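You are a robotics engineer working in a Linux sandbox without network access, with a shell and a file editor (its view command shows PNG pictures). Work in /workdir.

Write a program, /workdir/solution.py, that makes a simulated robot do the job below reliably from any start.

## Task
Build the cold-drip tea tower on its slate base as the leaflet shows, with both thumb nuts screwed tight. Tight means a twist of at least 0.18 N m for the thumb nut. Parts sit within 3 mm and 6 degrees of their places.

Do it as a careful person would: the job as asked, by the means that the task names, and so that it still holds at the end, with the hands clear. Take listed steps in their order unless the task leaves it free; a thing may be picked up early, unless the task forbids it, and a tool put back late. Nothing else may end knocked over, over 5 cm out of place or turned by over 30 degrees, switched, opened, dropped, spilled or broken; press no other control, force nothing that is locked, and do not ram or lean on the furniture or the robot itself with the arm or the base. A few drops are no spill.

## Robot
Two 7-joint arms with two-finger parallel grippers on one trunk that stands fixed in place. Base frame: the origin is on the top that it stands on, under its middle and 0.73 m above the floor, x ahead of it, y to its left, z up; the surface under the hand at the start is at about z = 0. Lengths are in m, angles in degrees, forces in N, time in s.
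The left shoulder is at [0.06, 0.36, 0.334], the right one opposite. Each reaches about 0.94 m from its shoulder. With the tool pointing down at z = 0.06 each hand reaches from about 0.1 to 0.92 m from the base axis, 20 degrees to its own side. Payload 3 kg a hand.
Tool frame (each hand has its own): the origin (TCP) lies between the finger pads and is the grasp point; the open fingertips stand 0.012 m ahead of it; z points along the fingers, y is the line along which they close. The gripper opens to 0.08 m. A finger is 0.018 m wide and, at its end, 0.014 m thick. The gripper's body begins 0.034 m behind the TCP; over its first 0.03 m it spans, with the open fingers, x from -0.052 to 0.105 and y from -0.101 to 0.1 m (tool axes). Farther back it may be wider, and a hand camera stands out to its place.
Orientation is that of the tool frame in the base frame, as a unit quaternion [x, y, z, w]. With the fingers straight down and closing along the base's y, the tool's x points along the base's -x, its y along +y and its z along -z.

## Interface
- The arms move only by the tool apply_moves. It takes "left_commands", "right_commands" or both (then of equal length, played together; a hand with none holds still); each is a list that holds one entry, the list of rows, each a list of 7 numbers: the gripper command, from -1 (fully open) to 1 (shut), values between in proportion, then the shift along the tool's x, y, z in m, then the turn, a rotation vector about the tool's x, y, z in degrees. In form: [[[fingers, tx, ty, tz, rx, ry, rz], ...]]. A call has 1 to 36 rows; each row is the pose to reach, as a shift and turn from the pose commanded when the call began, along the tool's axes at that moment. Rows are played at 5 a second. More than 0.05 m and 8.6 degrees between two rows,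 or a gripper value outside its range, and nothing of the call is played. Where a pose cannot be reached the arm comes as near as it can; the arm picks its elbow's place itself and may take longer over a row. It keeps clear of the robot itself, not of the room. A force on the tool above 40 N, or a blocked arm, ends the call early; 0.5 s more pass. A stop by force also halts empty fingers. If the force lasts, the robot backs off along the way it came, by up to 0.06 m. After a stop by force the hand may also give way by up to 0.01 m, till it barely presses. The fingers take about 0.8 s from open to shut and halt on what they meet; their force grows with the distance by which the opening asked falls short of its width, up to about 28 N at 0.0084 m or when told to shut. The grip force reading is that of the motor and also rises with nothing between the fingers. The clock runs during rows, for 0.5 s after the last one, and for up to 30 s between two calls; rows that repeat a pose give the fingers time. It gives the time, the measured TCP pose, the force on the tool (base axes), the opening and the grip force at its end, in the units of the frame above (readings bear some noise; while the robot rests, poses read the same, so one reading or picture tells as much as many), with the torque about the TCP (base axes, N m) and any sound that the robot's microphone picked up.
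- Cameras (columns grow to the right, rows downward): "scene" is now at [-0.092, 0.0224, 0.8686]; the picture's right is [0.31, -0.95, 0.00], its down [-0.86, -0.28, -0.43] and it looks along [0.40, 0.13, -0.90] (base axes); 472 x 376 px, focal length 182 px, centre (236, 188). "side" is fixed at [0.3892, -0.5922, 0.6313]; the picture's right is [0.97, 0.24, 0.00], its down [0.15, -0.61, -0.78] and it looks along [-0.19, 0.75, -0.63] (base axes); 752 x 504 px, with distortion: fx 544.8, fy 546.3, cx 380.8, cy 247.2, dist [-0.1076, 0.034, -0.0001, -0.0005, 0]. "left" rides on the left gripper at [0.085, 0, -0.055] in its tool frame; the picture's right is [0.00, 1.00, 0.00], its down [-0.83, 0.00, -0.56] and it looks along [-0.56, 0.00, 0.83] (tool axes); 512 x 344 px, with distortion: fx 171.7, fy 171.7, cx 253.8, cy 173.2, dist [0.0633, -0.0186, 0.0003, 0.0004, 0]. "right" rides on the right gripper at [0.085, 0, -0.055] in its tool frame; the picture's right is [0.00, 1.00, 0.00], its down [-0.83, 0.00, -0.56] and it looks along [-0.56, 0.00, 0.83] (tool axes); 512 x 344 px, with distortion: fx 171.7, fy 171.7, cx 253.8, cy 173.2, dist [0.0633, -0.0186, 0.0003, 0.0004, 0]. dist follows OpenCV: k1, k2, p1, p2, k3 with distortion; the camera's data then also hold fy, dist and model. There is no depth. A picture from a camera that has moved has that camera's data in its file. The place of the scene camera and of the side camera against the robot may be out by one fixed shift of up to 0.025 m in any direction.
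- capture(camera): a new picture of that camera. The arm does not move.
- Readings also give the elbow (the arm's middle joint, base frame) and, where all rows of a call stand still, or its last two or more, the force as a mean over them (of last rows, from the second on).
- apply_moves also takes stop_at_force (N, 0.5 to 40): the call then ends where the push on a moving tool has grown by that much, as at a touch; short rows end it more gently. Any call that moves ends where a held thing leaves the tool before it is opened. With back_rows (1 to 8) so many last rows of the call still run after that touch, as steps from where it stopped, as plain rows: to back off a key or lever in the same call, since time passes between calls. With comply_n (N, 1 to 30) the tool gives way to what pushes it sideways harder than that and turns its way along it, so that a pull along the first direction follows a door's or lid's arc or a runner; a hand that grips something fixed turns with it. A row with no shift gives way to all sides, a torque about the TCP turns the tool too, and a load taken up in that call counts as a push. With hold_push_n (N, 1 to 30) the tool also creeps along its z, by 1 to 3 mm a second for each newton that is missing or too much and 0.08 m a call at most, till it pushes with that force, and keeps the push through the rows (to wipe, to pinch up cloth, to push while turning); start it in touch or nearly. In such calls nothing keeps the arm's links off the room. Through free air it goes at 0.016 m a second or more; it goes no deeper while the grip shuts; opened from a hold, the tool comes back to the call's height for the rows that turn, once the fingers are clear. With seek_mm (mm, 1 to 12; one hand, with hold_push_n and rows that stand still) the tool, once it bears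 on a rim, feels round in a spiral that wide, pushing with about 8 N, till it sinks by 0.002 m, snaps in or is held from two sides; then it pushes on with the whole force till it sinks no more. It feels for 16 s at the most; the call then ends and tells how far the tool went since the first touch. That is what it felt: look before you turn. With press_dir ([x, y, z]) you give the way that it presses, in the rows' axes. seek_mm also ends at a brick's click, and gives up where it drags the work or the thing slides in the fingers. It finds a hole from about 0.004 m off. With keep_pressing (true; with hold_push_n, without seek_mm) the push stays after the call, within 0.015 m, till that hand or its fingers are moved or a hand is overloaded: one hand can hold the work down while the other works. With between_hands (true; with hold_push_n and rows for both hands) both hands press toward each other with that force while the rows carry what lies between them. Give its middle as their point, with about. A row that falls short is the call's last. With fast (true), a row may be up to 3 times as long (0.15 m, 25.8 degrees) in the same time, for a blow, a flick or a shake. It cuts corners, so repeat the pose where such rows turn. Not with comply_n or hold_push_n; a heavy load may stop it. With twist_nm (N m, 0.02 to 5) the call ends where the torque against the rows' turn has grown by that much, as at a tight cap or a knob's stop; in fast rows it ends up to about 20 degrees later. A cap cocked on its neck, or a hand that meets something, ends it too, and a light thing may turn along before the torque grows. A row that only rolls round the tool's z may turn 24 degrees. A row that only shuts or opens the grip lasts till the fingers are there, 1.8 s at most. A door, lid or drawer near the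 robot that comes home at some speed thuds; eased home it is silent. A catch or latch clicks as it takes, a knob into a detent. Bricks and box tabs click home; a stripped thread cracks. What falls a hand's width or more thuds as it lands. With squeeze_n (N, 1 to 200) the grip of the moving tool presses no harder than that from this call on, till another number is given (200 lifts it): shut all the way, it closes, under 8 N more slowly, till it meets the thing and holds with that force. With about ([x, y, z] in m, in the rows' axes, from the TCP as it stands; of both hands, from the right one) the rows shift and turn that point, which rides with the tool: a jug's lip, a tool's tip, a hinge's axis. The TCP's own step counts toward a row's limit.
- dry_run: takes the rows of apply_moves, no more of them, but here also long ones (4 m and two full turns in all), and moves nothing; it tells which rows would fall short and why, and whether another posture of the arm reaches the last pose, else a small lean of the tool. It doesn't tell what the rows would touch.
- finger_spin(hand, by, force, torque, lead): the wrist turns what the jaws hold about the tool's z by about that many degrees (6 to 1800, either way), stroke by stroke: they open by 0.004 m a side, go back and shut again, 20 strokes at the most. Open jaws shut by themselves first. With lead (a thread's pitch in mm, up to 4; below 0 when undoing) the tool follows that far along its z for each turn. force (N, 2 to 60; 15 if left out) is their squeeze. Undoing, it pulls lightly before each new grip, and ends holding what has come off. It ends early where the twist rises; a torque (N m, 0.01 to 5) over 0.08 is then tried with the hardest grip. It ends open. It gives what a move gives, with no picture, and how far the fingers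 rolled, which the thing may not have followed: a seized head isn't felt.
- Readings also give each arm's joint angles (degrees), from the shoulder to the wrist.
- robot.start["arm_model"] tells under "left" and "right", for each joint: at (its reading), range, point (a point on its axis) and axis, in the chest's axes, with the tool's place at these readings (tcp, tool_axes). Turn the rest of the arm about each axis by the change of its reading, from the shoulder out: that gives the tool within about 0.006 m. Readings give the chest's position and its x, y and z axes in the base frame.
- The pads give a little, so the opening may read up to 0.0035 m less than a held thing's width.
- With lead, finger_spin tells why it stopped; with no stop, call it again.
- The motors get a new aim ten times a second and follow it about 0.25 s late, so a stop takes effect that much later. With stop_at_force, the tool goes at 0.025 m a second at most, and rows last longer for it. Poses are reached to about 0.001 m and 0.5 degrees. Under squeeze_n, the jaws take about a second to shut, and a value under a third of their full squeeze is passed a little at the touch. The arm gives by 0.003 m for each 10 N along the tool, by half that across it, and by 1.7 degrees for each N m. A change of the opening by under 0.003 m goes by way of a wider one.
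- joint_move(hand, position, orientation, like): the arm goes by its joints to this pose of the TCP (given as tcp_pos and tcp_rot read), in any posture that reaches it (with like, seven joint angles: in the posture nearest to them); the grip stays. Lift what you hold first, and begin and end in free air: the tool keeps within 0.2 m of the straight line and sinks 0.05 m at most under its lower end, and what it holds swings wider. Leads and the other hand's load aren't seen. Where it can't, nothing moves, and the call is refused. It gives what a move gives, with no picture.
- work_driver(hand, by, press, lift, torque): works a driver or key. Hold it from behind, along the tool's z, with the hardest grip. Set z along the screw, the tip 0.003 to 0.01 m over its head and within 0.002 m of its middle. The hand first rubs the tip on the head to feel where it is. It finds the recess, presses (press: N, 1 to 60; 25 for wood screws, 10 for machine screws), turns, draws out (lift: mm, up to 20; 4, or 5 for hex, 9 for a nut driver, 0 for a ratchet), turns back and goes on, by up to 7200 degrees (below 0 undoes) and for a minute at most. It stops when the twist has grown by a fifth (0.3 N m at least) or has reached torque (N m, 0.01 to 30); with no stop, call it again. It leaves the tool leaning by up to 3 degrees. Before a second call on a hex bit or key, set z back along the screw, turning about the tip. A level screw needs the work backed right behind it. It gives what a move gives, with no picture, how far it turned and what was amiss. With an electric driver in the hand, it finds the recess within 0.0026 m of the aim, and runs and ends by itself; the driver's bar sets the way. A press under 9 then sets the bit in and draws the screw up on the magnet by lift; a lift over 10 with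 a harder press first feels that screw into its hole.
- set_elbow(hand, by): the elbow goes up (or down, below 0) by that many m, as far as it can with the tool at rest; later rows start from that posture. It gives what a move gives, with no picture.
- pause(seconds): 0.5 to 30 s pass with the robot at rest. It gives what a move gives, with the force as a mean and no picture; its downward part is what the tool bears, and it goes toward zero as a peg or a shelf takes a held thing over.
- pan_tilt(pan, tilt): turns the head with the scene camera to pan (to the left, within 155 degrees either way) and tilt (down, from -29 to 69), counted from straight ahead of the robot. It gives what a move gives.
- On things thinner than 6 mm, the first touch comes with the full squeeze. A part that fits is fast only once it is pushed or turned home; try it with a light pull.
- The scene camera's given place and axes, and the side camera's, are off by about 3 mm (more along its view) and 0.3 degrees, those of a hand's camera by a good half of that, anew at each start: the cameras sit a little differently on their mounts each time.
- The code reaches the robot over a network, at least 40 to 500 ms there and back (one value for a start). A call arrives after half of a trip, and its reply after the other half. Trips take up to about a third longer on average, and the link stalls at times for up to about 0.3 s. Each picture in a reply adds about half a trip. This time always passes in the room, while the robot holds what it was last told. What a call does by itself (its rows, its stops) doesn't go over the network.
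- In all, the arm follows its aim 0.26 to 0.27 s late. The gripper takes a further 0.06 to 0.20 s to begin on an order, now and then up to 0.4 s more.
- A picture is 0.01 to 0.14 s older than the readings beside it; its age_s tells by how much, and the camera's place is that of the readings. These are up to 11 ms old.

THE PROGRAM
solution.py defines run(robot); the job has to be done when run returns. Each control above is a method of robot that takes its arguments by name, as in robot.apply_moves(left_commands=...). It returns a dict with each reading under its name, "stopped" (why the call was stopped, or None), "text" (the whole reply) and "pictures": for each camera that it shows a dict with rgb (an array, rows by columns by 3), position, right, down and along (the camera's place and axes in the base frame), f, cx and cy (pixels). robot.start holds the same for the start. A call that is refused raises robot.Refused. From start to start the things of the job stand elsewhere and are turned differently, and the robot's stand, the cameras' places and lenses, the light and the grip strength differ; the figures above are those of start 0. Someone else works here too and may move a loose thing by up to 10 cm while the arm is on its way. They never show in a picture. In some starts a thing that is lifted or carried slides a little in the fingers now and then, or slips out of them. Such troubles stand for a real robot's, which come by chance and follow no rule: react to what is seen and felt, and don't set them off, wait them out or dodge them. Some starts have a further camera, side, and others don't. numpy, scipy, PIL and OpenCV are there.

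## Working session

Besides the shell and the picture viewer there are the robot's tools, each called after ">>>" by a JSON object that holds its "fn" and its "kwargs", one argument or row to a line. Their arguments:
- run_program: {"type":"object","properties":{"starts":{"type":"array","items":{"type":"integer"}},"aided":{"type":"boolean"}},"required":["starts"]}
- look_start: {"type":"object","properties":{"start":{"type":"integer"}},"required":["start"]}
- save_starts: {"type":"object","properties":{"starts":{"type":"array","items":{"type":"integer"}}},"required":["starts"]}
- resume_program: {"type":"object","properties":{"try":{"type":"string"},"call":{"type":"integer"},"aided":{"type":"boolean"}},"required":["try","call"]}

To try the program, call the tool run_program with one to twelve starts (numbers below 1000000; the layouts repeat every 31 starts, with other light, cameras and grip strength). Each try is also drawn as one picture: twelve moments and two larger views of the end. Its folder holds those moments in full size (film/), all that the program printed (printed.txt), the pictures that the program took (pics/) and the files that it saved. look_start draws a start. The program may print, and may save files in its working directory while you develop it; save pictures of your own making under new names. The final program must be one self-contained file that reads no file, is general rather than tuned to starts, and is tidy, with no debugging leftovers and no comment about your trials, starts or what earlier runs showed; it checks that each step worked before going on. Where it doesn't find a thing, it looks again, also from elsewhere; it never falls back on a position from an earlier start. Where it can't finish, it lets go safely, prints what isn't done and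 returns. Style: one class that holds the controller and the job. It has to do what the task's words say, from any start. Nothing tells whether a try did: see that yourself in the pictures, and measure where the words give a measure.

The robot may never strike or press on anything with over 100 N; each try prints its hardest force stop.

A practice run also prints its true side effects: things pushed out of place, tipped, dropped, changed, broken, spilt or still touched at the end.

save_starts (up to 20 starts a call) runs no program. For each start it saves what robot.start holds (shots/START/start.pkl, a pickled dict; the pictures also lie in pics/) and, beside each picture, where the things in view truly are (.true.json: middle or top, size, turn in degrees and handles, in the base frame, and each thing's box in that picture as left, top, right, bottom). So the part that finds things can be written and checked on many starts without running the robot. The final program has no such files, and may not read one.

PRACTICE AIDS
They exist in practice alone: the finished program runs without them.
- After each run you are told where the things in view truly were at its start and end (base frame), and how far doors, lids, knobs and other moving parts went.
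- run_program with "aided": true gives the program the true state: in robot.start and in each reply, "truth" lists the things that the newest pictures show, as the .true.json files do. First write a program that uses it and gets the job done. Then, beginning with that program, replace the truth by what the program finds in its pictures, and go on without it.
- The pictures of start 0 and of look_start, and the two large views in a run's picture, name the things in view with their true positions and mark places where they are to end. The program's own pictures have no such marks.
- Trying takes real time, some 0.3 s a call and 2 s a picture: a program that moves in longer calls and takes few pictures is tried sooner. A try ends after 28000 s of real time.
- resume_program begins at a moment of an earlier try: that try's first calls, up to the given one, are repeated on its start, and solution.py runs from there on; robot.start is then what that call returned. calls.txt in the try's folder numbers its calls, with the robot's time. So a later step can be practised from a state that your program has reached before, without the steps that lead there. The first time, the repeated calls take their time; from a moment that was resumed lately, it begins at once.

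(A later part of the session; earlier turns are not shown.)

```bash
cd /workdir; cat src/d_motion.py src/e_vision.py
```

```text
    # ------------------------------------------------------------------ kinematics

    @staticmethod
    def turn(axis, angle):
        """Rotation matrices about y or z, for any array of angles in radians."""
        c, s = np.cos(angle), np.sin(angle)
        o, l = np.zeros_like(c), np.ones_like(c)
        rows = (c, -s, o, s, c, o, o, o, l) if axis == "z" else (c, o, s, o, l, o, -s, o, c)
        return np.stack(rows, -1).reshape(np.shape(angle) + (3, 3))

    def attitude(self, yaw, lean=0.0):
        """The tool pointing down, turned by yaw; a positive lean raises its camera."""
        yaw, lean = np.broadcast_arrays(np.radians(yaw), np.radians(lean))
        return self.turn("z", yaw) @ self.turn("y", np.pi + lean)

    @staticmethod
    def yaw_and_lean(rot):
        return np.degrees(np.arctan2(-rot[0, 1], rot[1, 1])), np.degrees(np.arctan2(rot[2, 0], -rot[2, 2]))

    @staticmethod
    def bearing(hand, point):
        offset = np.asarray(point)[..., :2] - SHOULDER[hand][:2]
        return np.degrees(np.arctan2(offset[..., 1], offset[..., 0]))

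    def twist(self, hand, point, yaw):
        """The yaw counted from the arm's own direction, within the range of the last joint."""
        middle = -45 * SIDE[hand]
        return (yaw - self.bearing(hand, point) - middle + 180) % 360 - 180 + middle

    def frames(self, hand, joints):
        """Origins (n, 7, 3) and axes (n, 7, 3, 3) of the links for n postures."""
        origin = np.tile(SHOULDER[hand], (len(joints), 1))
        axes = np.tile(np.eye(3), (len(joints), 1, 1))
        origins, rotations = [], []
        for i, link in enumerate(LINKS):
            origin = origin + axes @ link
            axes = axes @ (self.turn("y", joints[:, i]) if i % 2 else self.turn("z", -SIDE[hand] * joints[:, i]))
            origins.append(origin)
            rotations.append(axes)
        return np.stack(origins, 1), np.stack(rotations, 1)

    def solve(self, hand, joints, points, rots, rounds):
        """The postures nearest to the given ones that reach the poses, and their room to the joint limits."""
        low, high = self.limits.T
        for _ in range(rounds + 1):
            origins, axes = self.frames(hand, joints)
            spin = -SIDE[hand] * axes[:, :, :, 2]
            spin[:, 1::2] = axes[:, 1::2, :, 1]
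            jacobian = np.concatenate([np.cross(spin, origins[:, 6:] - origins), 0.3 * spin], 2)
            error = np.hstack([points - origins[:, 6],
                               0.3 * Rotation.from_matrix(rots @ axes[:, 6].transpose(0, 2, 1)).as_rotvec()])
            for _ in range(2):
                square = jacobian.transpose(0, 2, 1) @ jacobian + 1e-5 * np.eye(6)
                step = (jacobian @ np.linalg.solve(square, error[..., None]))[..., 0]
                held = ((joints <= low) & (step < 0)) | ((joints >= high) & (step > 0))
                if not held.any():
                    break
                jacobian[held] = 0
            joints = np.clip(joints + step / np.maximum(1, np.abs(step).max(1, keepdims=True) / 0.4), low, high)
        room = np.degrees(np.minimum(joints - low, high - joints))
        room[:, 3] = np.minimum(room[:, 3], np.degrees(joints[:, 3]) - 40)
        return joints, np.where(np.linalg.norm(error, axis=1) < 0.002, room.min(1), -90.0)

    def posture(self, hand, points, yaws, leans):
        """Elbow-up postures for the poses, and their room to the joint limits in degrees."""
        seed = np.tile([0.0, 10, 0, 130, 0, 40, 0], (len(points), 1))
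        seed[:, 0] = -SIDE[hand] * self.bearing(hand, points)
        seed[:, 6] = SIDE[hand] * self.twist(hand, points, yaws)
        rots = self.attitude(yaws, leans)
        joints, room = self.solve(hand, np.radians(seed), points, rots, 14)
        for who, point, rot in self.barred:
            room[(who == hand) & (np.linalg.norm((points - point)[:, :2], axis=1) < 0.03) & ((rots * rot).sum((1, 2)) > 2.9)] = -90
        return joints, room

    # ------------------------------------------------------------------ clearance

    def balls(self, hand, joints, opening, load=None):
        """Centres (n, m, 3) and radii (m) of the balls that cover the arm and its load."""
        rows = ARM_BALLS + [(6, 0, s * (opening / 2 + y), z, r) for s in (-1, 1) for y, z, r in FINGER_BALLS]
        rows = np.array(rows + [(6, *ball) for ball in (load or [])])
        origins, axes = self.frames(hand, joints)
        link = rows[:, 0].astype(int)
        return origins[:, link] + np.einsum("nmij,mj->nmi", axes[:, link], rows[:, 1:4]), rows[:, 4]

    @staticmethod
    def distance(points, solids):
        """Distance from points to the nearest upright solid (x, y, yaw, half x, half y, rounding, foot, top)."""
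        nearest = np.full(points.shape[:-1], np.inf)
        for x, y, yaw, half_x, half_y, rounding, foot, top in solids:
            dx, dy = points[..., 0] - x, points[..., 1] - y
            if half_x or half_y:
                c, s = np.cos(np.radians(yaw)), np.sin(np.radians(yaw))
                dx, dy = np.abs(c * dx + s * dy) - half_x, np.abs(c * dy - s * dx) - half_y
                across = np.hypot(np.maximum(dx, 0), np.maximum(dy, 0)) + np.minimum(np.maximum(dx, dy), 0) - rounding
            else:
                across = np.hypot(dx, dy) - rounding
            along = np.maximum(foot - points[..., 2], points[..., 2] - top)
            outside = np.hypot(np.maximum(across, 0), np.maximum(along, 0))
            nearest = np.minimum(nearest, outside + np.minimum(np.maximum(across, along), 0))
        return nearest

    def robot_solids(self, hand, other_joints=None):
        """The mast, the arms' feet and the other arm."""
        other = HANDS[hand == "left"]
        solids = [(0, 0, 0, 0, 0, .055, 0, .09), (-.02, 0, 0, .09, .03, 0, .08, .11)]
        solids += [(-0.15 * (z + .05), 0, 0, 0, 0, .033, z, z + .1) for z in np.arange(.1, .9, .1)]
        for x, y, _ in SHOULDER.values():
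            solids += [(x, y, 0, 0, 0, .072, 0, .06), (x, y, 0, 0, 0, .064, 0, .3), (x - .085, y, 0, .07, .095, 0, 0, .03),
                       (x - .07, y, 0, .07, .07, 0, 0, .13)]
        centres, radii = self.balls(other, self.joints(other)[None] if other_joints is None else other_joints, 0.08)
        solids += [(x, y, 0, 0, 0, r, z - r, z + r) for (x, y, z), r in zip(centres[0], radii) if r > .024]
        return solids

    def clearance(self, hand, joints, solids, opening, load=None):
        """For each posture, the gap between the moving arm and the solids, the table or its own shoulder."""
        centres, radii = self.balls(hand, joints, opening, load)
        gaps = self.distance(centres[:, 4:], solids) - radii[4:]
        table = (centres[..., 2] - radii)[:, :len(ARM_BALLS)].min(1)
        own = np.linalg.norm(centres[:, 8:, None] - centres[:, None, :4], axis=3) - radii[8:, None] - radii[:4]
        return np.minimum(np.minimum(gaps.min(1), table), own.min((1, 2)) + 0.03)

    # ------------------------------------------------------------------ moving

    def call(self, control, **arguments):
        reply = getattr(self.robot, control)(**arguments)
        self.state.update(reply)
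        return reply

    def pose(self, hand):
        return np.array(self.state[hand + "_tcp_pos"]), Rotation.from_quat(self.state[hand + "_tcp_rot"]).as_matrix()

    def joints(self, hand):
        return np.radians(self.state[hand + "_joint angles"])

    def play(self, hand, poses, **options):
        """Moves the tool through the poses, one row each; returns why it was stopped, or None."""
        grip = float(np.clip(1 - self.opening[hand] / 0.04, -1, 1))
        for first in range(0, len(poses), 36):
            point, rot = self.pose(hand)
            part = poses[first:first + 36]
            rows = [[grip, *(rot.T @ (p - point)).tolist(), *Rotation.from_matrix(rot.T @ r).as_rotvec(degrees=True).tolist()]
                    for p, r in part]
            stopped = self.call("apply_moves", **{hand + "_commands": [rows]}, **options)["stopped"]
            if stopped or np.linalg.norm(self.pose(hand)[0] - part[-1][0]) > 0.008:
                return stopped or "not there"
        return None

    def line(self, start, end, step):
        """Poses along a straight line, no more than step apart."""
        turn = Rotation.from_matrix(start[1].T @ end[1]).as_rotvec()
        count = int(max(np.linalg.norm(end[0] - start[0]) / step, np.linalg.norm(turn) / 0.1) + 0.999) or 1
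        return [(start[0] + (end[0] - start[0]) * t, start[1] @ Rotation.from_rotvec(turn * t).as_matrix())
                for t in np.arange(1, count + 1) / count]

    def slide(self, hand, point, rot=None, step=0.02, **options):
        end = np.array(point, float), self.pose(hand)[1] if rot is None else rot
        return self.play(hand, self.line(self.pose(hand), end, step), **options)

    def within_reach(self, hand, way):
        """Pushes rows of (radius, bearing, height, twist, lean) out or in till the wrist can follow."""
        way = way.copy()
        twist, lean = np.radians(way[:, 3]), np.radians(way[:, 4])
        out = np.sin(lean) * np.cos(twist)
        flat = np.sqrt(1 - out ** 2)
        rise = way[:, 2] + 0.207 * np.cos(lean) + 0.088 * out * np.cos(lean) / flat - 0.334
        aside = (0.207 + 0.088 * out / flat) * np.sin(lean) * np.sin(twist)
        near, far = (np.sqrt(np.maximum(reach ** 2 - rise ** 2 - aside ** 2, 0.01)) for reach in (0.24, 0.69))
        offset = 0.207 * out - 0.088 * flat
        way[:, 0] = np.clip(way[:, 0], near - offset, far - offset)
        return way

    def polar(self, hand, point, yaw, lean):
        radius = np.linalg.norm(point[:2] - SHOULDER[hand][:2])
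        return np.array([radius, self.bearing(hand, point), point[2], self.twist(hand, point, yaw), lean])

    def sweep(self, hand, corners, step):
        """Poses along arcs round the shoulder through the corners, easing into each."""
        ways = []
        for a, b in zip(corners, corners[1:]):
            change = b - a
            length = np.linalg.norm([change[0], np.radians(change[1]) * max(a[0], b[0]), change[2]])
            angle = np.hypot(change[1] + change[3], change[4])
            if length > 1e-4 or angle > 0.1:
                count = int(1.2 * max(length / step, angle / 7.5)) + 2
                t = np.arange(1, count + 1) / count
                ways.append(a + np.outer(t - 0.19 * np.sin(2 * np.pi * t) / (2 * np.pi), change))
        way = np.vstack(ways) if ways else corners[-1][None]
        way[:-1] = self.within_reach(hand, way[:-1])
        bearing = np.radians(way[:, 1])
        points = np.column_stack([SHOULDER[hand][0] + way[:, 0] * np.cos(bearing),
                                  SHOULDER[hand][1] + way[:, 0] * np.sin(bearing), way[:, 2]])
        return list(zip(points, self.attitude(way[:, 1] + way[:, 3], way[:, 4])))

    def follow(self, hand, joints, poses):
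        """The postures that the arm is expected to pass, or None where it could not follow."""
        passed = []
        for point, rot in poses:
            joints, room = self.solve(hand, joints.reshape(1, 7), point[None], rot[None], 3)
            if room[0] < 0:
                return None
            passed.append(joints[0])
        return np.array(passed)

    def route(self, hand, point, yaw, lean, solids):
        """The lowest way over everything to the pose; failing that, the one with the widest gap."""
        start = self.polar(hand, self.pose(hand)[0], *self.yaw_and_lean(self.pose(hand)[1]))
        end = self.polar(hand, point, yaw, lean)
        step = 0.028 if self.load[hand] else 0.04
        best, widest = None, 0.002
        heights = [None] + [z for z in np.arange(0.1, 0.5, 0.04) if z > min(start[2], end[2])]
        for radius in (None, 0.33, 0.5):
            for height in heights:
                corners = [start, end]
                if height is not None:
                    over = np.array(corners)
                    over[:, 2] = np.maximum(height, over[:, 2])
                    middle = [] if radius is None else [np.array([radius, *corner[1:]]) for corner in over]
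                    corners = [start, *self.within_reach(hand, np.array([over[0], *middle, over[1]])), end]
                elif radius is not None:
                    continue
                poses = [self.pose(hand)]
                for pose in self.sweep(hand, corners, step):
                    poses += self.line(poses[-1], pose, 0.044) if self.apart(poses[-1], pose) else [pose]
                joints = self.follow(hand, self.joints(hand), poses)
                if joints is None:
                    continue
                gaps = self.clearance(hand, joints, solids, self.opening[hand], self.load[hand])
                points = np.array([p for p, _ in poses])
                away = np.minimum(np.linalg.norm(points - points[0], axis=1) * 0.3 + gaps[0],
                                  np.linalg.norm(points - points[-1], axis=1) * 0.3 + gaps[-1])
                tight = gaps < np.minimum(0.025, away - 0.002)
                if not tight.any():
                    return poses[1:]
                if gaps[tight].min() > widest:
                    best, widest = poses[1:], gaps[tight].min()
        return best

    @staticmethod
    def apart(a, b):
        return np.linalg.norm(a[0] - b[0]) > 0.045 or Rotation.from_matrix(a[1].T @ b[1]).magnitude() > 0.14

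    # ------------------------------------------------------------------ pictures

    def project(self, view, points, mount=None):
        """Pixels of points in the base frame, allowing for how the camera sits on its mount."""
        mount = self.mount[view["hand"]] if mount is None else mount
        axes = cv2.Rodrigues(mount[3:])[0] @ np.array([view["right"], view["down"], view["along"]])
        local = (points @ axes.T - (axes @ view["position"] + mount[:3])).astype(points.dtype)
        depth = np.maximum(local[..., 2], 1e-4)
        x, y = local[..., 0] / depth, local[..., 1] / depth
        k1, k2, p1, p2, _ = map(float, view["dist"])
        square = np.minimum(x * x + y * y, 4.4)
        scale = 1 + square * (k1 + k2 * square) + 2 * np.clip(p1 * y + p2 * x, -0.01, 0.01)
        return np.stack([(x * scale + p2 * square) * view["f"] + view["cx"] - 0.5,
                         (y * scale + p1 * square) * view["fy"] + view["cy"] - 0.5], -1)

    @staticmethod
    def sample(image, pixels):
        """The image's values at an (n, m, 2) array of pixels; zero outside it."""
        return cv2.remap(image, np.clip(pixels, -9, 9999).astype(np.float32), None, cv2.INTER_LINEAR)

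    def develop(self, hand, picture, tool, opening):
        """Adds to a picture what the hand leaves free of it and how well each pixel matches each colour."""
        view = dict(picture, hand=hand, tool=tool, rgb=picture["rgb"].astype(np.float32))
        free = np.ones(view["rgb"].shape[:2], np.float32)
        for corners in HAND_HULLS:
            for side in (-1, 1):
                local = np.array([(x * half, side * (y + opening / 2), z) for half, y, z in corners for x in (-1, 1)])
                pixels = self.project(view, tool[0] + local @ tool[1].T)
                cv2.fillConvexPoly(free, cv2.convexHull(np.round(pixels).astype(np.int32)), 0)
        free[int(self.project(view, tool[0] + tool[1] @ PALM_EDGE)[1]):] = 0
        view["free"] = cv2.erode(free, np.ones((3, 3)), borderValue=0)

        logs = np.log(cv2.GaussianBlur(view["rgb"], (0, 0), 0.6) + 6)
        tints = np.dstack([logs[..., 0] - logs[..., 1], logs[..., 2] - logs[..., 1], logs.mean(2)])
        spots = self.project(view, np.stack(np.meshgrid(np.arange(0, .56, .005), np.arange(-.42, .62, .005), 0.0), -1)[:, :, 0])
        ground = self.sample(tints, spots)[self.sample(view["free"], spots) > 0.9]
        greenish = ground[(ground[:, 0] < -0.03) & (ground[:, 1] < -0.06)]
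        tints -= np.median(greenish if len(greenish) > 50 else ground, axis=0)
        groove = cv2.morphologyEx(tints[..., 2], cv2.MORPH_BLACKHAT, np.ones((23, 23)))
        bare = (np.abs(tints[..., 0] - 0.01) < 0.06) & (np.abs(tints[..., 1] + 0.06) < 0.12) & (groove < 0.2) & (free > 0)
        bare = cv2.erode(bare.astype(np.float32), np.ones((3, 3)))[..., None]
        table = cv2.stackBlur(bare * tints, (61, 61)) / (cv2.stackBlur(bare, (61, 61))[..., None] + 0.01)
        red, blue, light = np.moveaxis(tints - table, 2, 0)

        def above(values, low, high):
            return np.clip((values - low) / (high - low), 0, 1)

        neutral = above(blue + 0.5 * red, 0.07, 0.15) * above(red, -0.03, 0.03) * above(red, 0.27, 0.2)
        colours = {
            "wood": above(red, 0.15, 0.3) * above(red + 0.5 * blue, 0.04, 0.14),
            "brass": above(blue, -0.12, -0.3) * above(red, 0.06, 0.14) * above(red + 0.5 * blue, 0.22, 0.12),
            "cork": above(red, 0.07, 0.15) * above(blue, 0.06, 0) * above(blue, -0.45, -0.3) * above(red, 0.42, 0.32),
            "green": above(red, -0.06, -0.2) * above(blue, 0.04, -0.02),
            "blue": above(blue - red, 0.12, 0.3) * above(red, 0.03, -0.03) * above(blue, 0.02, 0.1),
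            "grey": neutral * above(light, 0.1, -0.1),
            "white": neutral * above(light, 0, 0.2),
            "paper": above(red, 0.04, 0.09) * above(red, 0.3, 0.22) * above(blue, -0.06, 0),
            "dark": above(groove, 0.1, 0.6),
            "table": above(np.abs(red), 0.11, 0.06) * above(blue, 0.1, 0.05) * above(blue, -0.3, -0.2),
        }
        colours["solid"] = np.maximum(colours["grey"], np.maximum(colours["brass"], above(light, -0.7, -1.1)))
        view["colours"] = {name: (image * view["free"]).astype(np.float32) for name, image in colours.items()}
        return view

    def likeness(self, kind, views, spots, foot=0.0):
        """How much the pictures look like the thing at each of the spots (x, y, yaw), and how many of them show it."""
        cos, sin = (f(np.radians(spots[:, 2:])).astype(np.float32) for f in (np.cos, np.sin))
        product, shown = np.ones((len(views), len(spots))), np.ones((len(views), len(spots)))
        for colour, share, *sizes in SIGNS[kind][2]:
            x, half_x, half_y, radius, height = np.array(sizes) / 1000
            loop = self.loop(x, half_x, half_y, radius, int(6 + 250 * (radius + half_x + half_y))).astype(np.float32)
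            points = np.empty((len(spots), len(loop), 3), np.float32)
            points[..., 0] = spots[:, :1] + cos * loop[:, 0] - sin * loop[:, 1]
            points[..., 1] = spots[:, 1:2] + sin * loop[:, 0] + cos * loop[:, 1]
            points[..., 2] = foot + height
            for i, view in enumerate(views):
                pixels = self.project(view, points)
                free = self.sample(view["free"], pixels).sum(1)
                mean = self.sample(view["colours"][colour], pixels).sum(1) / (free + 1e-3)
                product[i] *= np.clip(mean / share + (share < 0), 0.04, 1)
                shown[i] = np.minimum(shown[i], (free / len(loop)) ** 2)
        count = shown.sum(0)
        return (np.sqrt(product) * shown).sum(0) / (count + 0.15), count

    def search(self, kind, views, window, avoid=(), count=1):
        """The likeliest spots for the thing in a window (left, right, low y, high y), as (likeness, spot)."""
        step, yaws, _ = SIGNS[kind]
        step /= 1000
        grid = np.stack(np.meshgrid(np.arange(window[0], window[1], step), np.arange(window[2], window[3], step), yaws), -1)
        spots = grid.reshape(-1, 3)
        spots = spots[self.distance(spots * (1, 1, 0) + 0.005 * UP, avoid) > 0.008]
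        scores = np.concatenate([self.likeness(kind, views, part)[0] for part in np.array_split(spots, len(spots) // 3000 + 1)])
        fine = np.linspace(-1, 1, 7)
        nudges = np.stack(np.meshgrid(fine * step, fine * step, fine * (yaws[1] - yaws[0]) if yaws[1:] else 0), -1).reshape(-1, 3)
        found = []
        for _ in range(count + 3):
            near = spots[np.argmax(scores)] + nudges
            values = self.likeness(kind, views, near)[0]
            spot = np.average(near, axis=0, weights=np.exp(60 * (values - values.max())))
            found.append((values.max(), spot))
            scores[np.linalg.norm(spots[:, :2] - spot[:2], axis=1) < 0.027] = 0
        return sorted(found, key=lambda item: -item[0])[:count]

    # ------------------------------------------------------------------ outlines

    @staticmethod
    def loop(x, half_x, half_y, radius, count):
        """Evenly spaced points round a rectangle with rounded corners, in the plane z = 0."""
        angle = np.linspace(0.001, 2 * np.pi + 0.001, 241)
        normal = np.column_stack([np.cos(angle), np.sin(angle), 0 * angle])
        path = np.sign(normal) * (half_x, half_y, 0) + radius * normal + (x, 0, 0)
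        length = np.r_[0, np.cumsum(np.linalg.norm(np.diff(path, axis=0), axis=1))]
        return np.column_stack([np.interp((np.arange(count) + 0.3) / count * length[-1], length, c) for c in path.T])

    @staticmethod
    def covered(drums, eye, points):
        """Whether the rays from the eye through the points meet the drums."""
        feet, tops = drums[:, 4], drums[:, 5]
        levels = np.concatenate([feet + 1e-6, tops - 1e-6, np.arange(feet.min() + 1e-4, tops.max(), 0.0025)])
        rays = points - eye
        spots = eye[:2] + rays[:, None, :2] * ((levels - eye[2]) / rays[:, 2:])[..., None]
        inside = np.zeros(spots.shape[:2], bool)
        for x, half_x, half_y, radius, foot, top in drums[np.argsort(drums[:, 3] < 0, kind="stable")]:
            gap = np.hypot(np.maximum(np.abs(spots[..., 0] - x) - half_x, 0), np.maximum(np.abs(spots[..., 1]) - half_y, 0))
            inside[(gap <= abs(radius)) & (levels > foot) & (levels < top)] = radius >= 0
        return inside.any(1)

    def outline(self, drums, eye):
        """Points on the outline of the drums as seen from the eye, and their outward directions."""
        points, tangents = [], []
        for x, half_x, half_y, radius, foot, top in drums:
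            radius = abs(radius)
            rim = self.loop(x, half_x, half_y, radius, int(30 + 1500 * radius + 1000 * (half_x + half_y)))
            along = np.roll(rim, 1, axis=0) - np.roll(rim, -1, axis=0)
            for z in (foot, top):
                points.append(rim + z * UP)
                tangents.append(along)
            away = np.hypot(eye[0] - x, eye[1])
            if away > radius and not half_x:
                heights = np.arange(foot + 0.002, top, 0.003)
                for angle in np.arctan2(eye[1], eye[0] - x) + np.arccos(radius / away) * np.array([-1, 1]):
                    points.append(np.outer(heights, UP) + (x + radius * np.cos(angle), radius * np.sin(angle), 0))
                    tangents.append(np.tile(UP, (len(heights), 1)))
        points = np.vstack(points)
        across = np.cross(np.vstack(tangents), points - eye)
        across /= np.linalg.norm(across, axis=1, keepdims=True)
        sign = self.covered(drums, eye, points - 3e-4 * across) * 1.0 - self.covered(drums, eye, points + 3e-4 * across)
        return points[sign != 0], (across * sign[:, None])[sign != 0]

    def edges(self, shape, place, view, reach):
        """For the outline of a shape at a place: its points, the edge pixels found near them, normals and weights."""
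        steps = np.arange(-reach - 3, reach + 3.1, 0.5)
        found = []
        for colour, drums in shape.items():
            points, across = self.outline(np.array(drums) / 1000, place[1].T @ (view["position"] - place[0]))
            pixels = self.project(view, place[0] + points @ place[1].T)
            normals = self.project(view, place[0] + (points + 1e-4 * across) @ place[1].T) - pixels
            normals /= np.linalg.norm(normals, axis=1, keepdims=True) + 1e-9
            lines = pixels[:, None] + steps[:, None] * normals[:, None]
            rgb, match, free = (self.sample(image, lines) for image in (view["rgb"], view["colours"][colour], view["free"]))
            slope = np.linalg.norm(rgb[:, 4:-2] - rgb[:, 2:-4], axis=2) / (rgb.mean((1, 2))[:, None] + 30)
            gate = np.clip(match[:, :-6] - match[:, 6:], 0, 1) * (np.minimum(free[:, :-6], free[:, 6:]) > 0.9)
            offsets = steps[3:-3]
            best = np.argmax(np.minimum(slope, 0.5) * gate * np.exp(-0.5 * (offsets / reach) ** 2), axis=1)
            offset = offsets[best]
            for _ in range(3):
                pull = slope ** 3 * np.exp(-0.5 * ((offsets - offset[:, None]) / 0.9) ** 2) + 1e-12
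                offset = pull @ offsets / pull.sum(1)
            each = np.arange(len(best))
            weight = np.minimum(2 * gate[each, best], 1) * np.minimum(slope[each, best] / 0.15, 1)
            seen = free[:, len(steps) // 2] > 0.9
            found.append(np.column_stack([points, pixels + offset[:, None] * normals, normals, weight])[seen])
        return np.vstack(found)

    @staticmethod
    def shifted(place, change, pivot):
        """A place (origin, axes) after a shift and a turn about a pivot, all in its own frame."""
        turn = cv2.Rodrigues(change[3:6])[0]
        return place[0] + place[1] @ (change[:3] + pivot - turn @ pivot), place[1] @ turn

    def fit(self, shape, place, views, slack, reaches=(5, 2.5, 2), pivot=np.zeros(3), calibrate=False):
        """Moves a shape, within the slack of each of its six freedoms, till its outline lies on the pictures' edges.

        Returns the place and the share of the outline that was met.  With calibrate, the cameras' mounts move too.
        """
        spread = np.concatenate([slack, [0.5, 0.5], np.tile(MOUNT_SLACK, 2) * calibrate])
        change = np.zeros(len(spread))

        def misses(change, edges):
            origin, axes = self.shifted(place, change, pivot)
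            parts = []
            for view, edge in zip(views, edges):
                i = HANDS.index(view["hand"])
                pixels = self.project(view, origin + edge[:, :3] @ axes.T, self.mount[view["hand"]] + change[8 + 6 * i:14 + 6 * i])
                parts.append(((edge[:, 3:5] - pixels) * edge[:, 5:7]).sum(1) - change[6 + i])
            return np.concatenate(parts)

        loose = np.flatnonzero(spread)
        mounts = dict(self.mount)
        for reach in reaches:
            self.mount = {hand: mounts[hand] + change[8 + 6 * i:14 + 6 * i] for i, hand in enumerate(HANDS)}
            edges = [self.edges(shape, self.shifted(place, change, pivot), view, reach) for view in views]
            self.mount = mounts
            weights = np.concatenate([edge[:, 7] for edge in edges])
            miss = misses(change, edges)
            slopes = np.column_stack([miss - misses(change + 0.01 * spread * (np.arange(len(spread)) == i), edges)
                                      for i in loose]) * 100
            step = np.zeros(len(loose))
            for width in np.geomspace(reach, 0.35 * reach, 5):
                trust = weights / (1 + ((miss - slopes @ step) / width) ** 2) ** 2
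                step = np.linalg.solve((slopes.T * trust) @ slopes + np.eye(len(loose)),
                                       (slopes.T * trust) @ miss - change[loose] / spread[loose])
            change[loose] += step * spread[loose]
        self.mount = {hand: mounts[hand] + change[8 + 6 * i:14 + 6 * i] for i, hand in enumerate(HANDS)}
        met = weights * (np.abs(miss - slopes @ step) < 1)
        return self.shifted(place, change, pivot), met.sum() / max(len(met), 30)
```

```bash
cd /workdir; cat src/f_world.py
```

```text
    # ------------------------------------------------------------------ what stands where

    def standing(self, spot, foot=0.0):
        """The place (origin, axes) of an upright thing at a spot (x, y, yaw)."""
        return np.array([spot[0], spot[1], foot]), self.turn("z", np.radians(spot[2]))

    @staticmethod
    def spot_of(place):
        return np.array([*place[0][:2], np.degrees(np.arctan2(place[1][1, 0], place[1][0, 0]))])

    def seat(self, along):
        """The spot that lies so far along the base from its middle."""
        return self.base + along * self.turn("z", np.radians(self.base[2]))[:, 0]

    @staticmethod
    def bulk(kind, spot, foot=0.0):
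        radius, height = PARTS[kind][:2]
        return [(*spot, 0, 0, radius, foot, foot + height)] + [(*spot, .07, 0, .017, foot, foot + height)] * (kind == "yoke")

    def fixtures(self):
        """The leaflet, as a stack of slabs, and the base with all that is on it."""
        if self.leaflet is None:
            return [(.64 + .28 * z, .1, 0, .15 - .28 * z, .45, 0, 0, z + .0265) for z in np.arange(.1, .26, .0265)]
        x, y, yaw = self.leaflet
        solids = [(x + .28 * z, y, yaw, .0965 - .28 * z, .22, 0, 0, z + .0265) for z in np.arange(0, .26, .0265)]
        if self.base is not None:
            solids += [(*self.base, .1, .06, 0, 0, .02)] + [(*self.seat(along), 0, 0, .004, 0, .139) for along in (-.07, .07)]
            for kind, along, _, foot in self.built:
                solids += self.bulk(kind, self.seat(along), foot)
        return solids

    def clutter(self, but=None):
        return [solid for part in self.loose if part is not but for solid in self.bulk(part["kind"], part["spot"])]

    def parking(self, hand):
        point = np.array([-0.05, 0.78 * SIDE[hand], 0.36])
        return point, self.bearing(hand, point)

    def surroundings(self, hand, but=None):
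        """All that the hand could meet while the other one is parked."""
        other = HANDS[hand == "left"]
        point, yaw = self.parking(other)
        parked = self.posture(other, point[None], np.array([yaw]), np.zeros(1))[0]
        return self.robot_solids(hand, parked) + self.fixtures() + self.clutter(but)

    # ------------------------------------------------------------------ getting about

    def give_up(self, hand, point, rot, why):
        """Keeps later plans away from a pose that the hand could not get to."""
        self.barred.append((hand, point, rot))
        raise RuntimeError(f"the {hand} hand did not get through: {why}")

    def straighten(self, hand):
        """Brings the elbow back upright in small steps, with the tool at rest."""
        point, rot = self.pose(hand)
        yaw, lean = self.yaw_and_lean(rot)
        goal, room = self.posture(hand, point[None], np.array([yaw]), np.array([lean]))
        steps = int(np.abs(goal[0] - self.joints(hand)).max() / 0.7 + 0.5) if room[0] > 0 else 0
        for like in np.degrees(np.linspace(self.joints(hand), goal[0], steps + 1)[1:]):
            try:
                self.call("joint_move", hand=hand, position=point.tolist(), like=like.tolist(),
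                          orientation=Rotation.from_matrix(rot).as_quat().tolist())
            except self.robot.Refused:
                return

    def travel(self, hand, point, yaw, lean=0.0):
        """Goes to the pose over the top of anything that may stand on the table."""
        ceiling = 0.14 if self.base is None else 0.08
        solids = self.robot_solids(hand) + self.fixtures() + [(.3, .1, 0, .45, .6, 0, 0, ceiling)]
        for _ in range(2):
            way = self.route(hand, point, yaw, lean, solids)
            stopped = self.play(hand, way + way[-1:] * 2) if way else "no way"
            if stopped not in (None, "no way", "not there"):
                raise RuntimeError(f"the {hand} hand was held up: {stopped}")
            self.straighten(hand)
            if not stopped:
                return
        self.give_up(hand, point, self.attitude(yaw, lean), stopped)

    def park(self, hand):
        point, yaw = self.parking(hand)
        if np.linalg.norm(self.pose(hand)[0] - point) > 0.03:
            self.travel(hand, point, yaw)

    def use(self, hand):
        self.park(HANDS[hand == "left"])

    def settle(self, hand, point, rot, tip=np.zeros(3)):
        """Goes straight to the pose, then shifts away what is left over at a tip that rides with the tool."""
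        goal = point + rot @ tip
        if Rotation.from_matrix(self.pose(hand)[1].T @ rot).magnitude() < 0.007:
            rot = self.pose(hand)[1]
        for _ in range(4):
            now = self.pose(hand)
            miss = goal - now[0] - now[1] @ tip
            if np.linalg.norm(miss * (1, 1, 0.5)) < 0.0007 and np.allclose(rot, now[1], atol=0.007):
                return
            stopped = self.play(hand, self.line(now, (goal - rot @ tip, rot), 0.015))
            if stopped not in (None, "not there"):
                raise RuntimeError(f"the {hand} hand was held up: {stopped}")
            if Rotation.from_matrix(self.pose(hand)[1].T @ rot).magnitude() < 0.012:
                rot = self.pose(hand)[1]
        if np.linalg.norm(goal - self.pose(hand)[0] - self.pose(hand)[1] @ tip) > 0.002:
            self.give_up(hand, point, rot, "not there")

    def rise(self, hand, by):
        stopped = self.slide(hand, self.pose(hand)[0] + by * UP, step=0.015)
        if stopped not in (None, "not there"):
            raise RuntimeError(f"the {hand} hand could not rise: {stopped}")

    def grip(self, hand, opening, **options):
        self.opening[hand] = opening
        self.play(hand, [self.pose(hand)], **options)

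    # ------------------------------------------------------------------ looking

    def view(self, hand):
        picture = self.call("capture", camera=hand)["pictures"][hand]
        return self.develop(hand, picture, self.pose(hand), self.state[hand + "_grip_width"])

    def view_from(self, hand, eye, yaw, lean, target):
        """A list with a picture of the target, from as near to the asked place as the arm can go; empty if it can't."""
        out, swing, leans = (grid.ravel() for grid in np.meshgrid(np.arange(-.15, .16, .05), np.arange(-60, 61, 20),
                                                                  (0, 10, 22, 34, 46)))
        eyes = eye + np.outer(out, self.turn("z", np.radians(self.bearing(hand, eye)))[:, 0])
        rots = self.attitude(yaw + swing, leans)
        points = eyes - rots @ CAMERA[0]
        rays = (target - eyes) / np.linalg.norm(target - eyes, axis=1, keepdims=True)
        aside = np.degrees(np.arccos(np.clip((rays * (rots @ CAMERA[1])).sum(1), -1, 1)))
        joints, room = self.posture(hand, points, yaw + swing, leans)
        gaps = self.clearance(hand, joints, self.surroundings(hand), 0.08)
        cost = 300 * np.abs(out) + 0.5 * np.abs(swing) + 0.3 * np.abs(leans - lean) + 2 * np.maximum(aside - 26, 0)
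        cost[(room < 5) | (gaps < 0.03) | (aside > 40) | (points[:, 2] < 0.125)] = np.inf
        best = np.argmin(cost)
        if np.isinf(cost[best]):
            return []
        self.use(hand)
        self.opening[hand] = 0.08
        try:
            self.travel(hand, points[best], yaw + swing[best], leans[best])
        except RuntimeError:
            return []
        return [self.view(hand)]

    def overview(self, hand, shift=0.0):
        views = []
        for x, y, yaw in SURVEY[hand]:
            views += self.view_from(hand, np.array([x - shift, y + shift, 0.42]), yaw + 500 * shift, 34, np.array([x, y, 0]))
        return views

    def take_stock(self, views):
        """Finds the leaflet, the base and all parts that are not yet built in; returns the kinds that are missing."""
        avoid = self.robot_solids("left")[:19]
        if self.leaflet is None:
            score, spot = self.search("leaflet", views, (.45, .8, -.35, .55))[0]
            if score < 0.4:
                return ["leaflet"]
            self.leaflet = spot
        if self.base is None:
            score, spot = self.search("base", views, TABLE, avoid + self.fixtures())[0]
            if score < 0.5:
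                return ["base"]
            self.base = self.spot_of(self.fit(SHAPES["base"], self.standing(spot), views, FLAT * 5)[0])
        avoid += self.fixtures() + [(*self.leaflet + (.15, 0, 0), .2, .21, 0, 0, .1)]
        self.loose, missing = [], []
        for kind in PARTS:
            count = sum(step[0] == kind for step in STEPS[len(self.built):])
            for score, spot in self.search(kind, views, TABLE, avoid + self.clutter(), count) if count else []:
                if score > 0.4:
                    self.loose.append({"kind": kind, "spot": spot})
                else:
                    missing.append(kind)
        return missing

    def survey(self):
        """Looks over the table, and again from elsewhere while something is missing."""
        views = []
        for shift in (0, 0.06, -0.06):
            for hand in HANDS:
                views += self.overview(hand, shift)
            missing = self.take_stock(views)
            if not missing:
                return
        if self.base is None:
            raise RuntimeError(f"the {missing[0]} was not found")

    def calibrate(self, hand):
        """Learns how the hand's camera sits on its mount, from pictures of the base out of three directions."""
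        views, middle = [], np.array([*self.base[:2], 0.02])
        for swing, height, lean in ((-90, 0.28, 10), (0, 0.22, 0), (90, 0.28, 10)):
            yaw = self.bearing(hand, middle) + swing
            views += self.view_from(hand, middle + self.turn("z", np.radians(yaw)) @ (-0.04, 0, height), yaw, lean, middle)
        if views:
            self.find_base(views)
            place, _ = self.fit(SHAPES["base"], self.standing(self.base), views, FLAT + STEADY, calibrate=True)
            self.base = self.spot_of(place)

    def find_base(self, views):
        """Brings the base's spot up to date, also if it has been moved."""
        shape = {"grey": SHAPES["base"]["grey"]} if len(self.built) > 2 else SHAPES["base"]
        place, met = self.fit(shape, self.standing(self.base), views, FLAT)
        if met < 0.3:
            x, y, yaw = self.base
            spot = self.search("base", views, (x - .13, x + .13, y - .13, y + .13))[0][1]
            spot[2] = yaw + (spot[2] - yaw + 90) % 180 - 90
            other, better = self.fit(shape, self.standing(spot), views, FLAT * 5, (9, 5, 2.5, 2))
            if better > met + 0.1:
                place, met = other, better
        if met < 0.15:
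            raise RuntimeError("the base is not where it was")
        self.base = self.spot_of(place)

    def find(self, part, views):
        """Brings a loose part's spot up to date; returns whether the pictures show it."""
        kind, (x, y, yaw) = part["kind"], part["spot"]
        avoid = self.robot_solids("left")[:19] + self.fixtures() + self.clutter(part)
        for reach in (0.012, 0.13):
            found = self.search(kind, views, (x - reach, x + reach, y - reach, y + reach), avoid)
            fits = []
            for score, spot in found + [(0, part["spot"].copy())]:
                spot[2] = yaw + (spot[2] - yaw + 90) % 180 - 90
                fits.append((*self.fit(SHAPES[kind], self.standing(spot), views, FLAT * 2), score))
            place, met, score = max(fits, key=lambda item: item[1] + 0.1 * item[2])
            self.note("seen", kind, reach, met, score)
            if met > (0.25 if score > 0.35 else 0.5):
                part["spot"] = self.spot_of(place)
                return True
        return False
```

```bash
cd /workdir; cat src/g_job.py
```

```text
    # ------------------------------------------------------------------ planning

    @staticmethod
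    def holds(kind, lean):
        """The ways to hold a part: where the grip is on it (in the axes of the tool's yaw), and the yaws against it."""
        angle = np.radians(abs(lean))
        height = PARTS[kind][2] + 0.012 * np.cos(angle) + 0.009 * np.sin(angle)
        if kind != "yoke":
            return [(np.array([0, 0, height]), np.arange(0.0, 360, 10))]
        return [(np.array([0, aside, height]), np.array([skew, skew + 180.0]))
                for skew in (0, 20, -20, 40, -40) for aside in (-0.0325, 0.0325)]

    def merits(self, hand, kind, offset, yaws, lean, spot, feet, solids):
        """For each yaw, how well the hand can hold the part at a spot over a span of heights; below 0 if it can't."""
        grips = np.array([*spot[:2], 0]) + self.turn("z", np.radians(yaws)) @ offset
        points = np.vstack([grips + foot * UP for foot in np.linspace(*feet, 4)])
        joints, room = self.posture(hand, points, np.tile(yaws, 4), np.full(len(points), float(lean)))
        gap = self.clearance(hand, joints, solids, self.gape(kind)).reshape(4, -1).min(0)
        room = room.reshape(4, -1).min(0)
        comfort = np.minimum(gap, 0.04) + 0.0005 * np.minimum(room, 25) - 2e-5 * np.abs(self.twist(hand, grips, yaws))
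        return np.minimum(np.minimum(gap / 0.015, (room - 2) / 8), 1 + comfort)

    def stance(self, hand, kind, hold, lean, spot, feet, solids):
        merits = self.merits(hand, kind, hold[0], spot[2] + hold[1], lean, spot, feet, solids)
        return merits.max(), hold[1][np.argmax(merits)]

    @staticmethod
    def gape(kind):
        return min(PARTS[kind][3] + 0.02, 0.08)

    def around_seat(self, hand, part, step):
        """The surroundings of a step's seat, without what is stacked right under it."""
        seat = self.seat(step[1])[:2]
        return [solid for solid in self.surroundings(hand, part) if self.distance(np.array([*seat, solid[7]]), [solid]) > 0]

    def approach(self, step):
        """The height of a part's foot from which it comes straight down onto its seat."""
        return max(step[2], 0.145) + 0.02

    def plan(self, part, step):
        """Chooses hand and hold, and whether the part goes to its seat or first to a handier spot on the table."""
        kind, seat, feet = part["kind"], self.seat(step[1]), (step[3], self.approach(step))
        options, upright = [], {hand: -9 for hand in HANDS}
        for lean in LEANS:
            for hand in HANDS:
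                here, there = self.surroundings(hand, part), self.around_seat(hand, part, step)
                for rank, hold in enumerate(self.holds(kind, lean)):
                    pick, pick_yaw = self.stance(hand, kind, hold, lean, part["spot"], (0, LIFT), here)
                    put, put_yaw = self.stance(hand, kind, hold, lean, seat, feet, there) if pick > 0 or not lean else (-9, 0)
                    if not lean:
                        upright[hand] = max(upright[hand], put)
                    elif kind == "thumb nut" or abs(lean) > 35:
                        put = -9
                    option = dict(hand=hand, lean=lean, hold=hold, pick_yaw=pick_yaw, put_yaw=put_yaw, relay=None)
                    options.append((pick, put, 0.006 * abs(lean) + 0.02 * (rank // 2), option))
            merit, option = max(((min(pick, put) + 0.1 * (pick + put) - cost, option) for pick, put, cost, option in options),
                                key=lambda item: item[0])
            if merit > 0.95:
                return option
        placer = max(HANDS, key=upright.get)
        for pick, _, cost, other in sorted(options, key=lambda item: item[2] - item[0])[:4]:
            if pick > 0.15 and 1.2 * min(pick, upright[placer]) - cost - 0.35 > merit:
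                relay = self.relay_spot(part, other, placer)
                if relay:
                    return dict(other, relay=relay[0], put_yaw=relay[1])
        if merit < 0.1:
            raise RuntimeError(f"the {kind} is out of reach")
        return option

    def relay_spot(self, part, plan, placer):
        """A free spot on the table, and a yaw, at which the planned hold can set the part down for the placer."""
        kind, hand = part["kind"], plan["hand"]
        spots = np.stack(np.meshgrid(np.arange(.12, .6, .02), np.arange(-.3, .52, .02), 0.0), -1).reshape(-1, 3)
        space = self.distance(spots + 0.01 * UP, self.surroundings(hand, part)) - (0.087 if kind == "yoke" else PARTS[kind][0])
        reach = np.linalg.norm(spots[:, :2] - SHOULDER[placer][:2], axis=1)
        scores = np.minimum(space, 0.08) - np.maximum(np.abs(reach - 0.53) - 0.15, 0)
        scores -= 0.03 * np.linalg.norm(spots[:, :2] - part["spot"][:2], axis=1) + (space < 0.015)
        best = (0.15, None)
        for _ in range(16):
            spot = spots[np.argmax(scores)]
            scores[np.linalg.norm(spots - spot, axis=1) < 0.05] = -9
            for yaw in (0, 45, 90, 135) if kind == "yoke" else (0,):
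                spot = np.array([*spot[:2], yaw])
                put, put_yaw = self.stance(hand, kind, plan["hold"], plan["lean"], spot, (0, LIFT), self.surroundings(hand, part))
                pick = max(self.stance(placer, kind, hold, 0, spot, (0, LIFT), self.surroundings(placer, part))[0]
                           for hold in self.holds(kind, 0)[:2])
                if min(put, pick) > best[0]:
                    best = (min(put, pick), (spot, put_yaw))
            if best[0] > 1 or scores.max() < -0.5:
                break
        return best[1]

    def tool_at(self, plan, spot, yaw, foot):
        """The tool's pose when the planned hold has the part at a spot."""
        yaw = spot[2] + yaw
        point = np.array([*spot[:2], foot]) + self.turn("z", np.radians(yaw)) @ plan["hold"][0]
        return point, self.attitude(yaw, plan["lean"])

    def go_over(self, plan, spot, yaw, foot):
        self.travel(plan["hand"], self.tool_at(plan, spot, yaw, foot)[0], spot[2] + yaw, plan["lean"])

    # ------------------------------------------------------------------ picking up

    def pick(self, part, plan):
        """Takes the part and lifts it; returns False if it has been moved and needs a new plan."""
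        kind, hand, yaw = part["kind"], plan["hand"], plan["pick_yaw"]
        planned = part["spot"].copy()
        self.use(hand)
        self.opening[hand] = self.gape(kind)
        self.go_over(plan, planned, yaw, LIFT)
        for foot in (0.03, None):
            if not self.find(part, [self.view(hand)]):
                raise RuntimeError(f"the {kind} is not where it was")
            if np.linalg.norm((part["spot"] - planned) * (1, 1, 0.0015)) > 0.01:
                self.rise(hand, LIFT - 0.03 if foot is None else 0)
                return False
            self.settle(hand, *self.tool_at(plan, part["spot"], yaw, 0.03))
        point, rot = self.tool_at(plan, part["spot"], yaw, 0)
        if self.sink(hand, point[2], 0.003):
            raise RuntimeError(f"the fingers met something beside the {kind}")
        self.settle(hand, point, rot)
        self.grip(hand, 0, squeeze_n=200)
        if abs(self.state[hand + "_grip_width"] - PARTS[kind][3]) > 0.004:
            raise RuntimeError(f"the fingers did not close on the {kind}")
        self.note_hold(hand, part)
        self.rise(hand, LIFT)
        return True

    def note_hold(self, hand, part):
        """Notes where the part is between the fingers while it still stands on the table."""
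        kind, view = part["kind"], self.view(hand)
        point, rot = view["tool"]
        spot = part["spot"].copy()
        if kind != "yoke":
            spot[:2] -= rot[:2, 1] * ((spot[:2] - point[:2]) @ rot[:2, 1])
            spot[2] = self.yaw_and_lean(rot)[0]
        place = self.standing(spot)
        if kind == "yoke":
            place = self.fit(SHAPES[kind], place, [view], FLAT)[0]
        self.held = dict(hand=hand, part=part, place=self.within(view["tool"], place))
        self.held["seen"] = self.in_fingers(view, self.held["place"])[0]
        radius, height = PARTS[kind][:2]
        if kind == "yoke":
            balls = [((x, 0, 0.007), 0.017) for x in (-.07, -.04, .04, .07)] + [((0, y, 0.007), 0.017) for y in (-.022, .022)]
        else:
            balls = [((x * radius, y * radius, z), 0.3 * radius) for z in np.linspace(0.3 * radius, height - 0.3 * radius, 3)
                     for x, y in ((.7, 0), (-.7, 0), (0, .7), (0, -.7))]
        origin, axes = self.held["place"]
        self.load[hand] = [(*(origin + axes @ centre), size) for centre, size in balls]

    @staticmethod
    def within(frame, place):
        """A place as seen from a frame."""
        return frame[1].T @ (place[0] - frame[0]), frame[1].T @ place[1]

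    @staticmethod
    def joined(frame, place):
        """A place given in a frame, as seen from outside."""
        return frame[0] + frame[1] @ place[0], frame[1] @ place[1]

    def in_fingers(self, view, place):
        """The held part's place in the tool's frame, as the picture shows it, and the share of its outline that is met."""
        kind = self.held["part"]["kind"]
        slack = np.array([.002, .0003, .002, .003, .03, 0]) + (kind == "yoke") * np.array([0, .001, 0, .03, 0, .05])
        place, met = self.fit(SHAPES[kind], self.joined(view["tool"], place), [view], slack,
                              pivot=-place[1].T @ place[0])
        return self.within(view["tool"], place), met

    # ------------------------------------------------------------------ putting down

    def sink(self, hand, height, step, force=3):
        """Goes straight down to a height; returns whether it touched something on the way."""
        stopped = self.slide(hand, [*self.pose(hand)[0][:2], height], step=step, stop_at_force=force)
        if stopped and "left the tool" in stopped:
            raise RuntimeError("the part slipped out")
        return stopped not in (None, "not there")

    def lower(self, hand, foot, step=0.002, force=3):
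        """Lowers the held part till its foot is at a height; returns whether it touched something on the way."""
        return self.sink(hand, self.pose(hand)[0][2] + foot - self.foot(hand), step, force)

    def push_home(self, hand, entry, home):
        """Lowers the held part as long as it keeps going; returns whether it came to rest at its home height."""
        if entry - home > 0.015 and not self.lower(hand, entry - 0.008):
            self.lower(hand, home + 0.006, 0.004, force=10)
        last = np.inf
        while self.lower(hand, home - 0.006, force=4):
            foot = self.foot(hand)
            self.note("lowered", foot - home)
            if foot < home + 0.0015 or foot > last - 0.0007:
                return foot < home + 0.0025
            last = foot
        raise RuntimeError("the part met nothing at its seat")

    def carry(self, hand, spot, foot):
        """Brings the held part's foot right over a spot, with the part upright."""
        self.settle(hand, *self.aim(hand, spot, foot), tip=self.held["place"][0])

    def release(self, hand):
        self.grip(hand, min(self.state[hand + "_grip_width"] + 0.014, 0.08))
        self.load[hand] = self.held = None

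    def aim(self, hand, spot, foot):
        """The tool's pose, at about its present yaw, that has the held part upright at a spot."""
        origin, axes = self.held["place"]
        yaw = self.spot_of((origin, self.pose(hand)[1] @ axes))[2]
        if self.held["part"]["kind"] == "yoke":
            yaw += (spot[2] - yaw + 90) % 180 - 90
        rot = self.turn("z", np.radians(yaw)) @ axes.T
        return np.array([*spot[:2], foot]) - rot @ origin, rot

    def foot(self, hand):
        return self.joined(self.pose(hand), self.held["place"])[0][2]

    def check_hold(self, view):
        """Follows the part if it has slid in the fingers."""
        seen, met = self.in_fingers(view, self.held["seen"])
        change = self.within(self.held["seen"], seen)
        self.note("hold", met, change)
        if self.held["part"]["kind"] in ("pillar", "yoke"):
            self.held.update(seen=seen, place=self.joined(self.held["place"], change))

    def set_down(self, plan):
        hand, part, spot = plan["hand"], self.held["part"], plan["relay"]
        self.go_over(plan, spot, plan["put_yaw"], LIFT)
        self.check_hold(self.view(hand))
        self.carry(hand, spot, LIFT)
        if not self.lower(hand, 0.012, 0.005):
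            self.lower(hand, -0.005)
        if self.foot(hand) > 0.006:
            raise RuntimeError(f"the {part['kind']} met something on its way down")
        self.release(hand)
        part["spot"] = spot
        self.rise(hand, LIFT)

    def insert(self, plan, step):
        """Lines the held part up with its seat and lowers it home, feeling round for the way in if need be."""
        kind, along, entry, rest = step
        hand = plan["hand"]
        home = entry - 0.001 if kind == "thumb nut" else rest
        self.go_over(plan, self.seat(along), plan["put_yaw"], self.approach(step))
        view = self.view(hand)
        self.find_base([view])
        self.check_hold(view)
        self.carry(hand, self.seat(along), self.approach(step))
        for nudge in NUDGES:
            self.carry(hand, self.seat(along), entry + 0.008)
            view = self.view(hand)
            self.find_base([view])
            self.check_hold(view)
            spot = self.seat(along) + (*nudge, 0)
            self.carry(hand, spot, entry + 0.007)
            if self.push_home(hand, entry, home):
                return
            self.rise(hand, entry + 0.008 - self.foot(hand))
        raise RuntimeError(f"the {kind} did not go in")

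    def note(self, *what):
        pass

    # ------------------------------------------------------------------ the job

    def add(self, step):
        """Carries out one step of the leaflet."""
        kind = step[0]
        for _ in range(8):
            parts = [part for part in self.loose if part["kind"] == kind]
            part = min(parts, key=lambda part: np.linalg.norm(part["spot"][:2] - self.seat(step[1])[:2]))
            plan = self.plan(part, step)
            self.note("plan", step, part, plan)
            if not self.pick(part, plan):
                continue
            if plan["relay"] is not None:
                self.set_down(plan)
                continue
            if kind == "thumb nut":
                plan["put_yaw"] = self.stroke(plan["hand"], part, step)[0] - self.base[2]
            self.insert(plan, step)
            if kind == "thumb nut":
                self.screw(plan["hand"], part, step)
            self.release(plan["hand"])
            self.loose = [other for other in self.loose if other is not part]
            self.built.append(step)
            self.rise(plan["hand"], max(0.06, 0.17 - self.pose(plan["hand"])[0][2]))
            self.note("placed", self.view(plan["hand"]))
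            return
        raise RuntimeError(f"the {kind} could not be put in")

    def stroke(self, hand, part, step):
        """The yaws between which the hand can turn clockwise on a nut."""
        seat = self.seat(step[1])
        yaws = self.bearing(hand, seat) - 45 * SIDE[hand] + np.arange(140, -141, -10)
        good = self.merits(hand, step[0], self.holds(step[0], 0)[0][0], yaws, 0, seat, (step[3], self.approach(step)),
                           self.around_seat(hand, part, step)) > 0.9
        bounds = np.flatnonzero(np.diff(np.r_[0, good, 0])).reshape(-1, 2)
        if not len(bounds):
            return 0, 0
        first, end = bounds[np.argmax(np.diff(bounds))]
        return yaws[first], yaws[end - 1]

    def roll(self, hand, angle, pace, feed=0.0, **options):
        """Turns the tool clockwise about its own axis; returns how far it went, and whether it was stopped."""
        point, rot = self.pose(hand)
        angles = np.linspace(0, angle, int(abs(angle) / pace) + 2)[1:]
        stopped = self.play(hand, [(point + feed * a / 360 * rot[:, 2], rot @ self.turn("z", np.radians(a))) for a in angles], **options)
        short = (self.yaw_and_lean(self.pose(hand)[1])[0] - self.yaw_and_lean(rot)[0] + angle + 20) % 360 - 20
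        return angle - short, stopped not in (None, "not there")

    def screw(self, hand, part, step):
        """Runs the nut down its rod stroke by stroke, and tightens it till the wrist feels the twist."""
        first, last = self.stroke(hand, part, step)
        axis = self.joined(self.pose(hand), self.held["place"])[0]
        height, width = self.pose(hand)[0][2], self.state[hand + "_grip_width"]
        lowest = height - self.foot(hand) + step[3]
        total, snug = 0, False
        self.load[hand] = self.held = None
        while total < 4000:
            if snug:
                turned, stopped = self.roll(hand, min(first - last, 70), 2, twist_nm=0.3)
                self.call("pause", seconds=0.5)
                self.note("tight", turned, stopped, self.state[hand + "_ft_torque"])
                if stopped:
                    return
            else:
                turned, snug = self.roll(hand, first - last, 23, LEAD, twist_nm=0.1, squeeze_n=10)
            total += turned
            self.note("stroke", turned, total, snug)
            self.grip(hand, width + 0.01)
            self.roll(hand, -turned, 23)
            self.settle(hand, np.array([*axis[:2], max(height - LEAD * total / 360, lowest)]), self.attitude(first))
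            self.grip(hand, 0, squeeze_n=200 if snug else 10)
        raise RuntimeError("the thumb nut did not get tight")

    def build(self):
        for hand in HANDS:
            self.rise(hand, max(0.36 - self.pose(hand)[0][2], 0))
        self.survey()
        for hand in reversed(HANDS):
            self.calibrate(hand)
        for step in STEPS:
            self.add(step)
        for hand in HANDS:
            self.park(hand)
```

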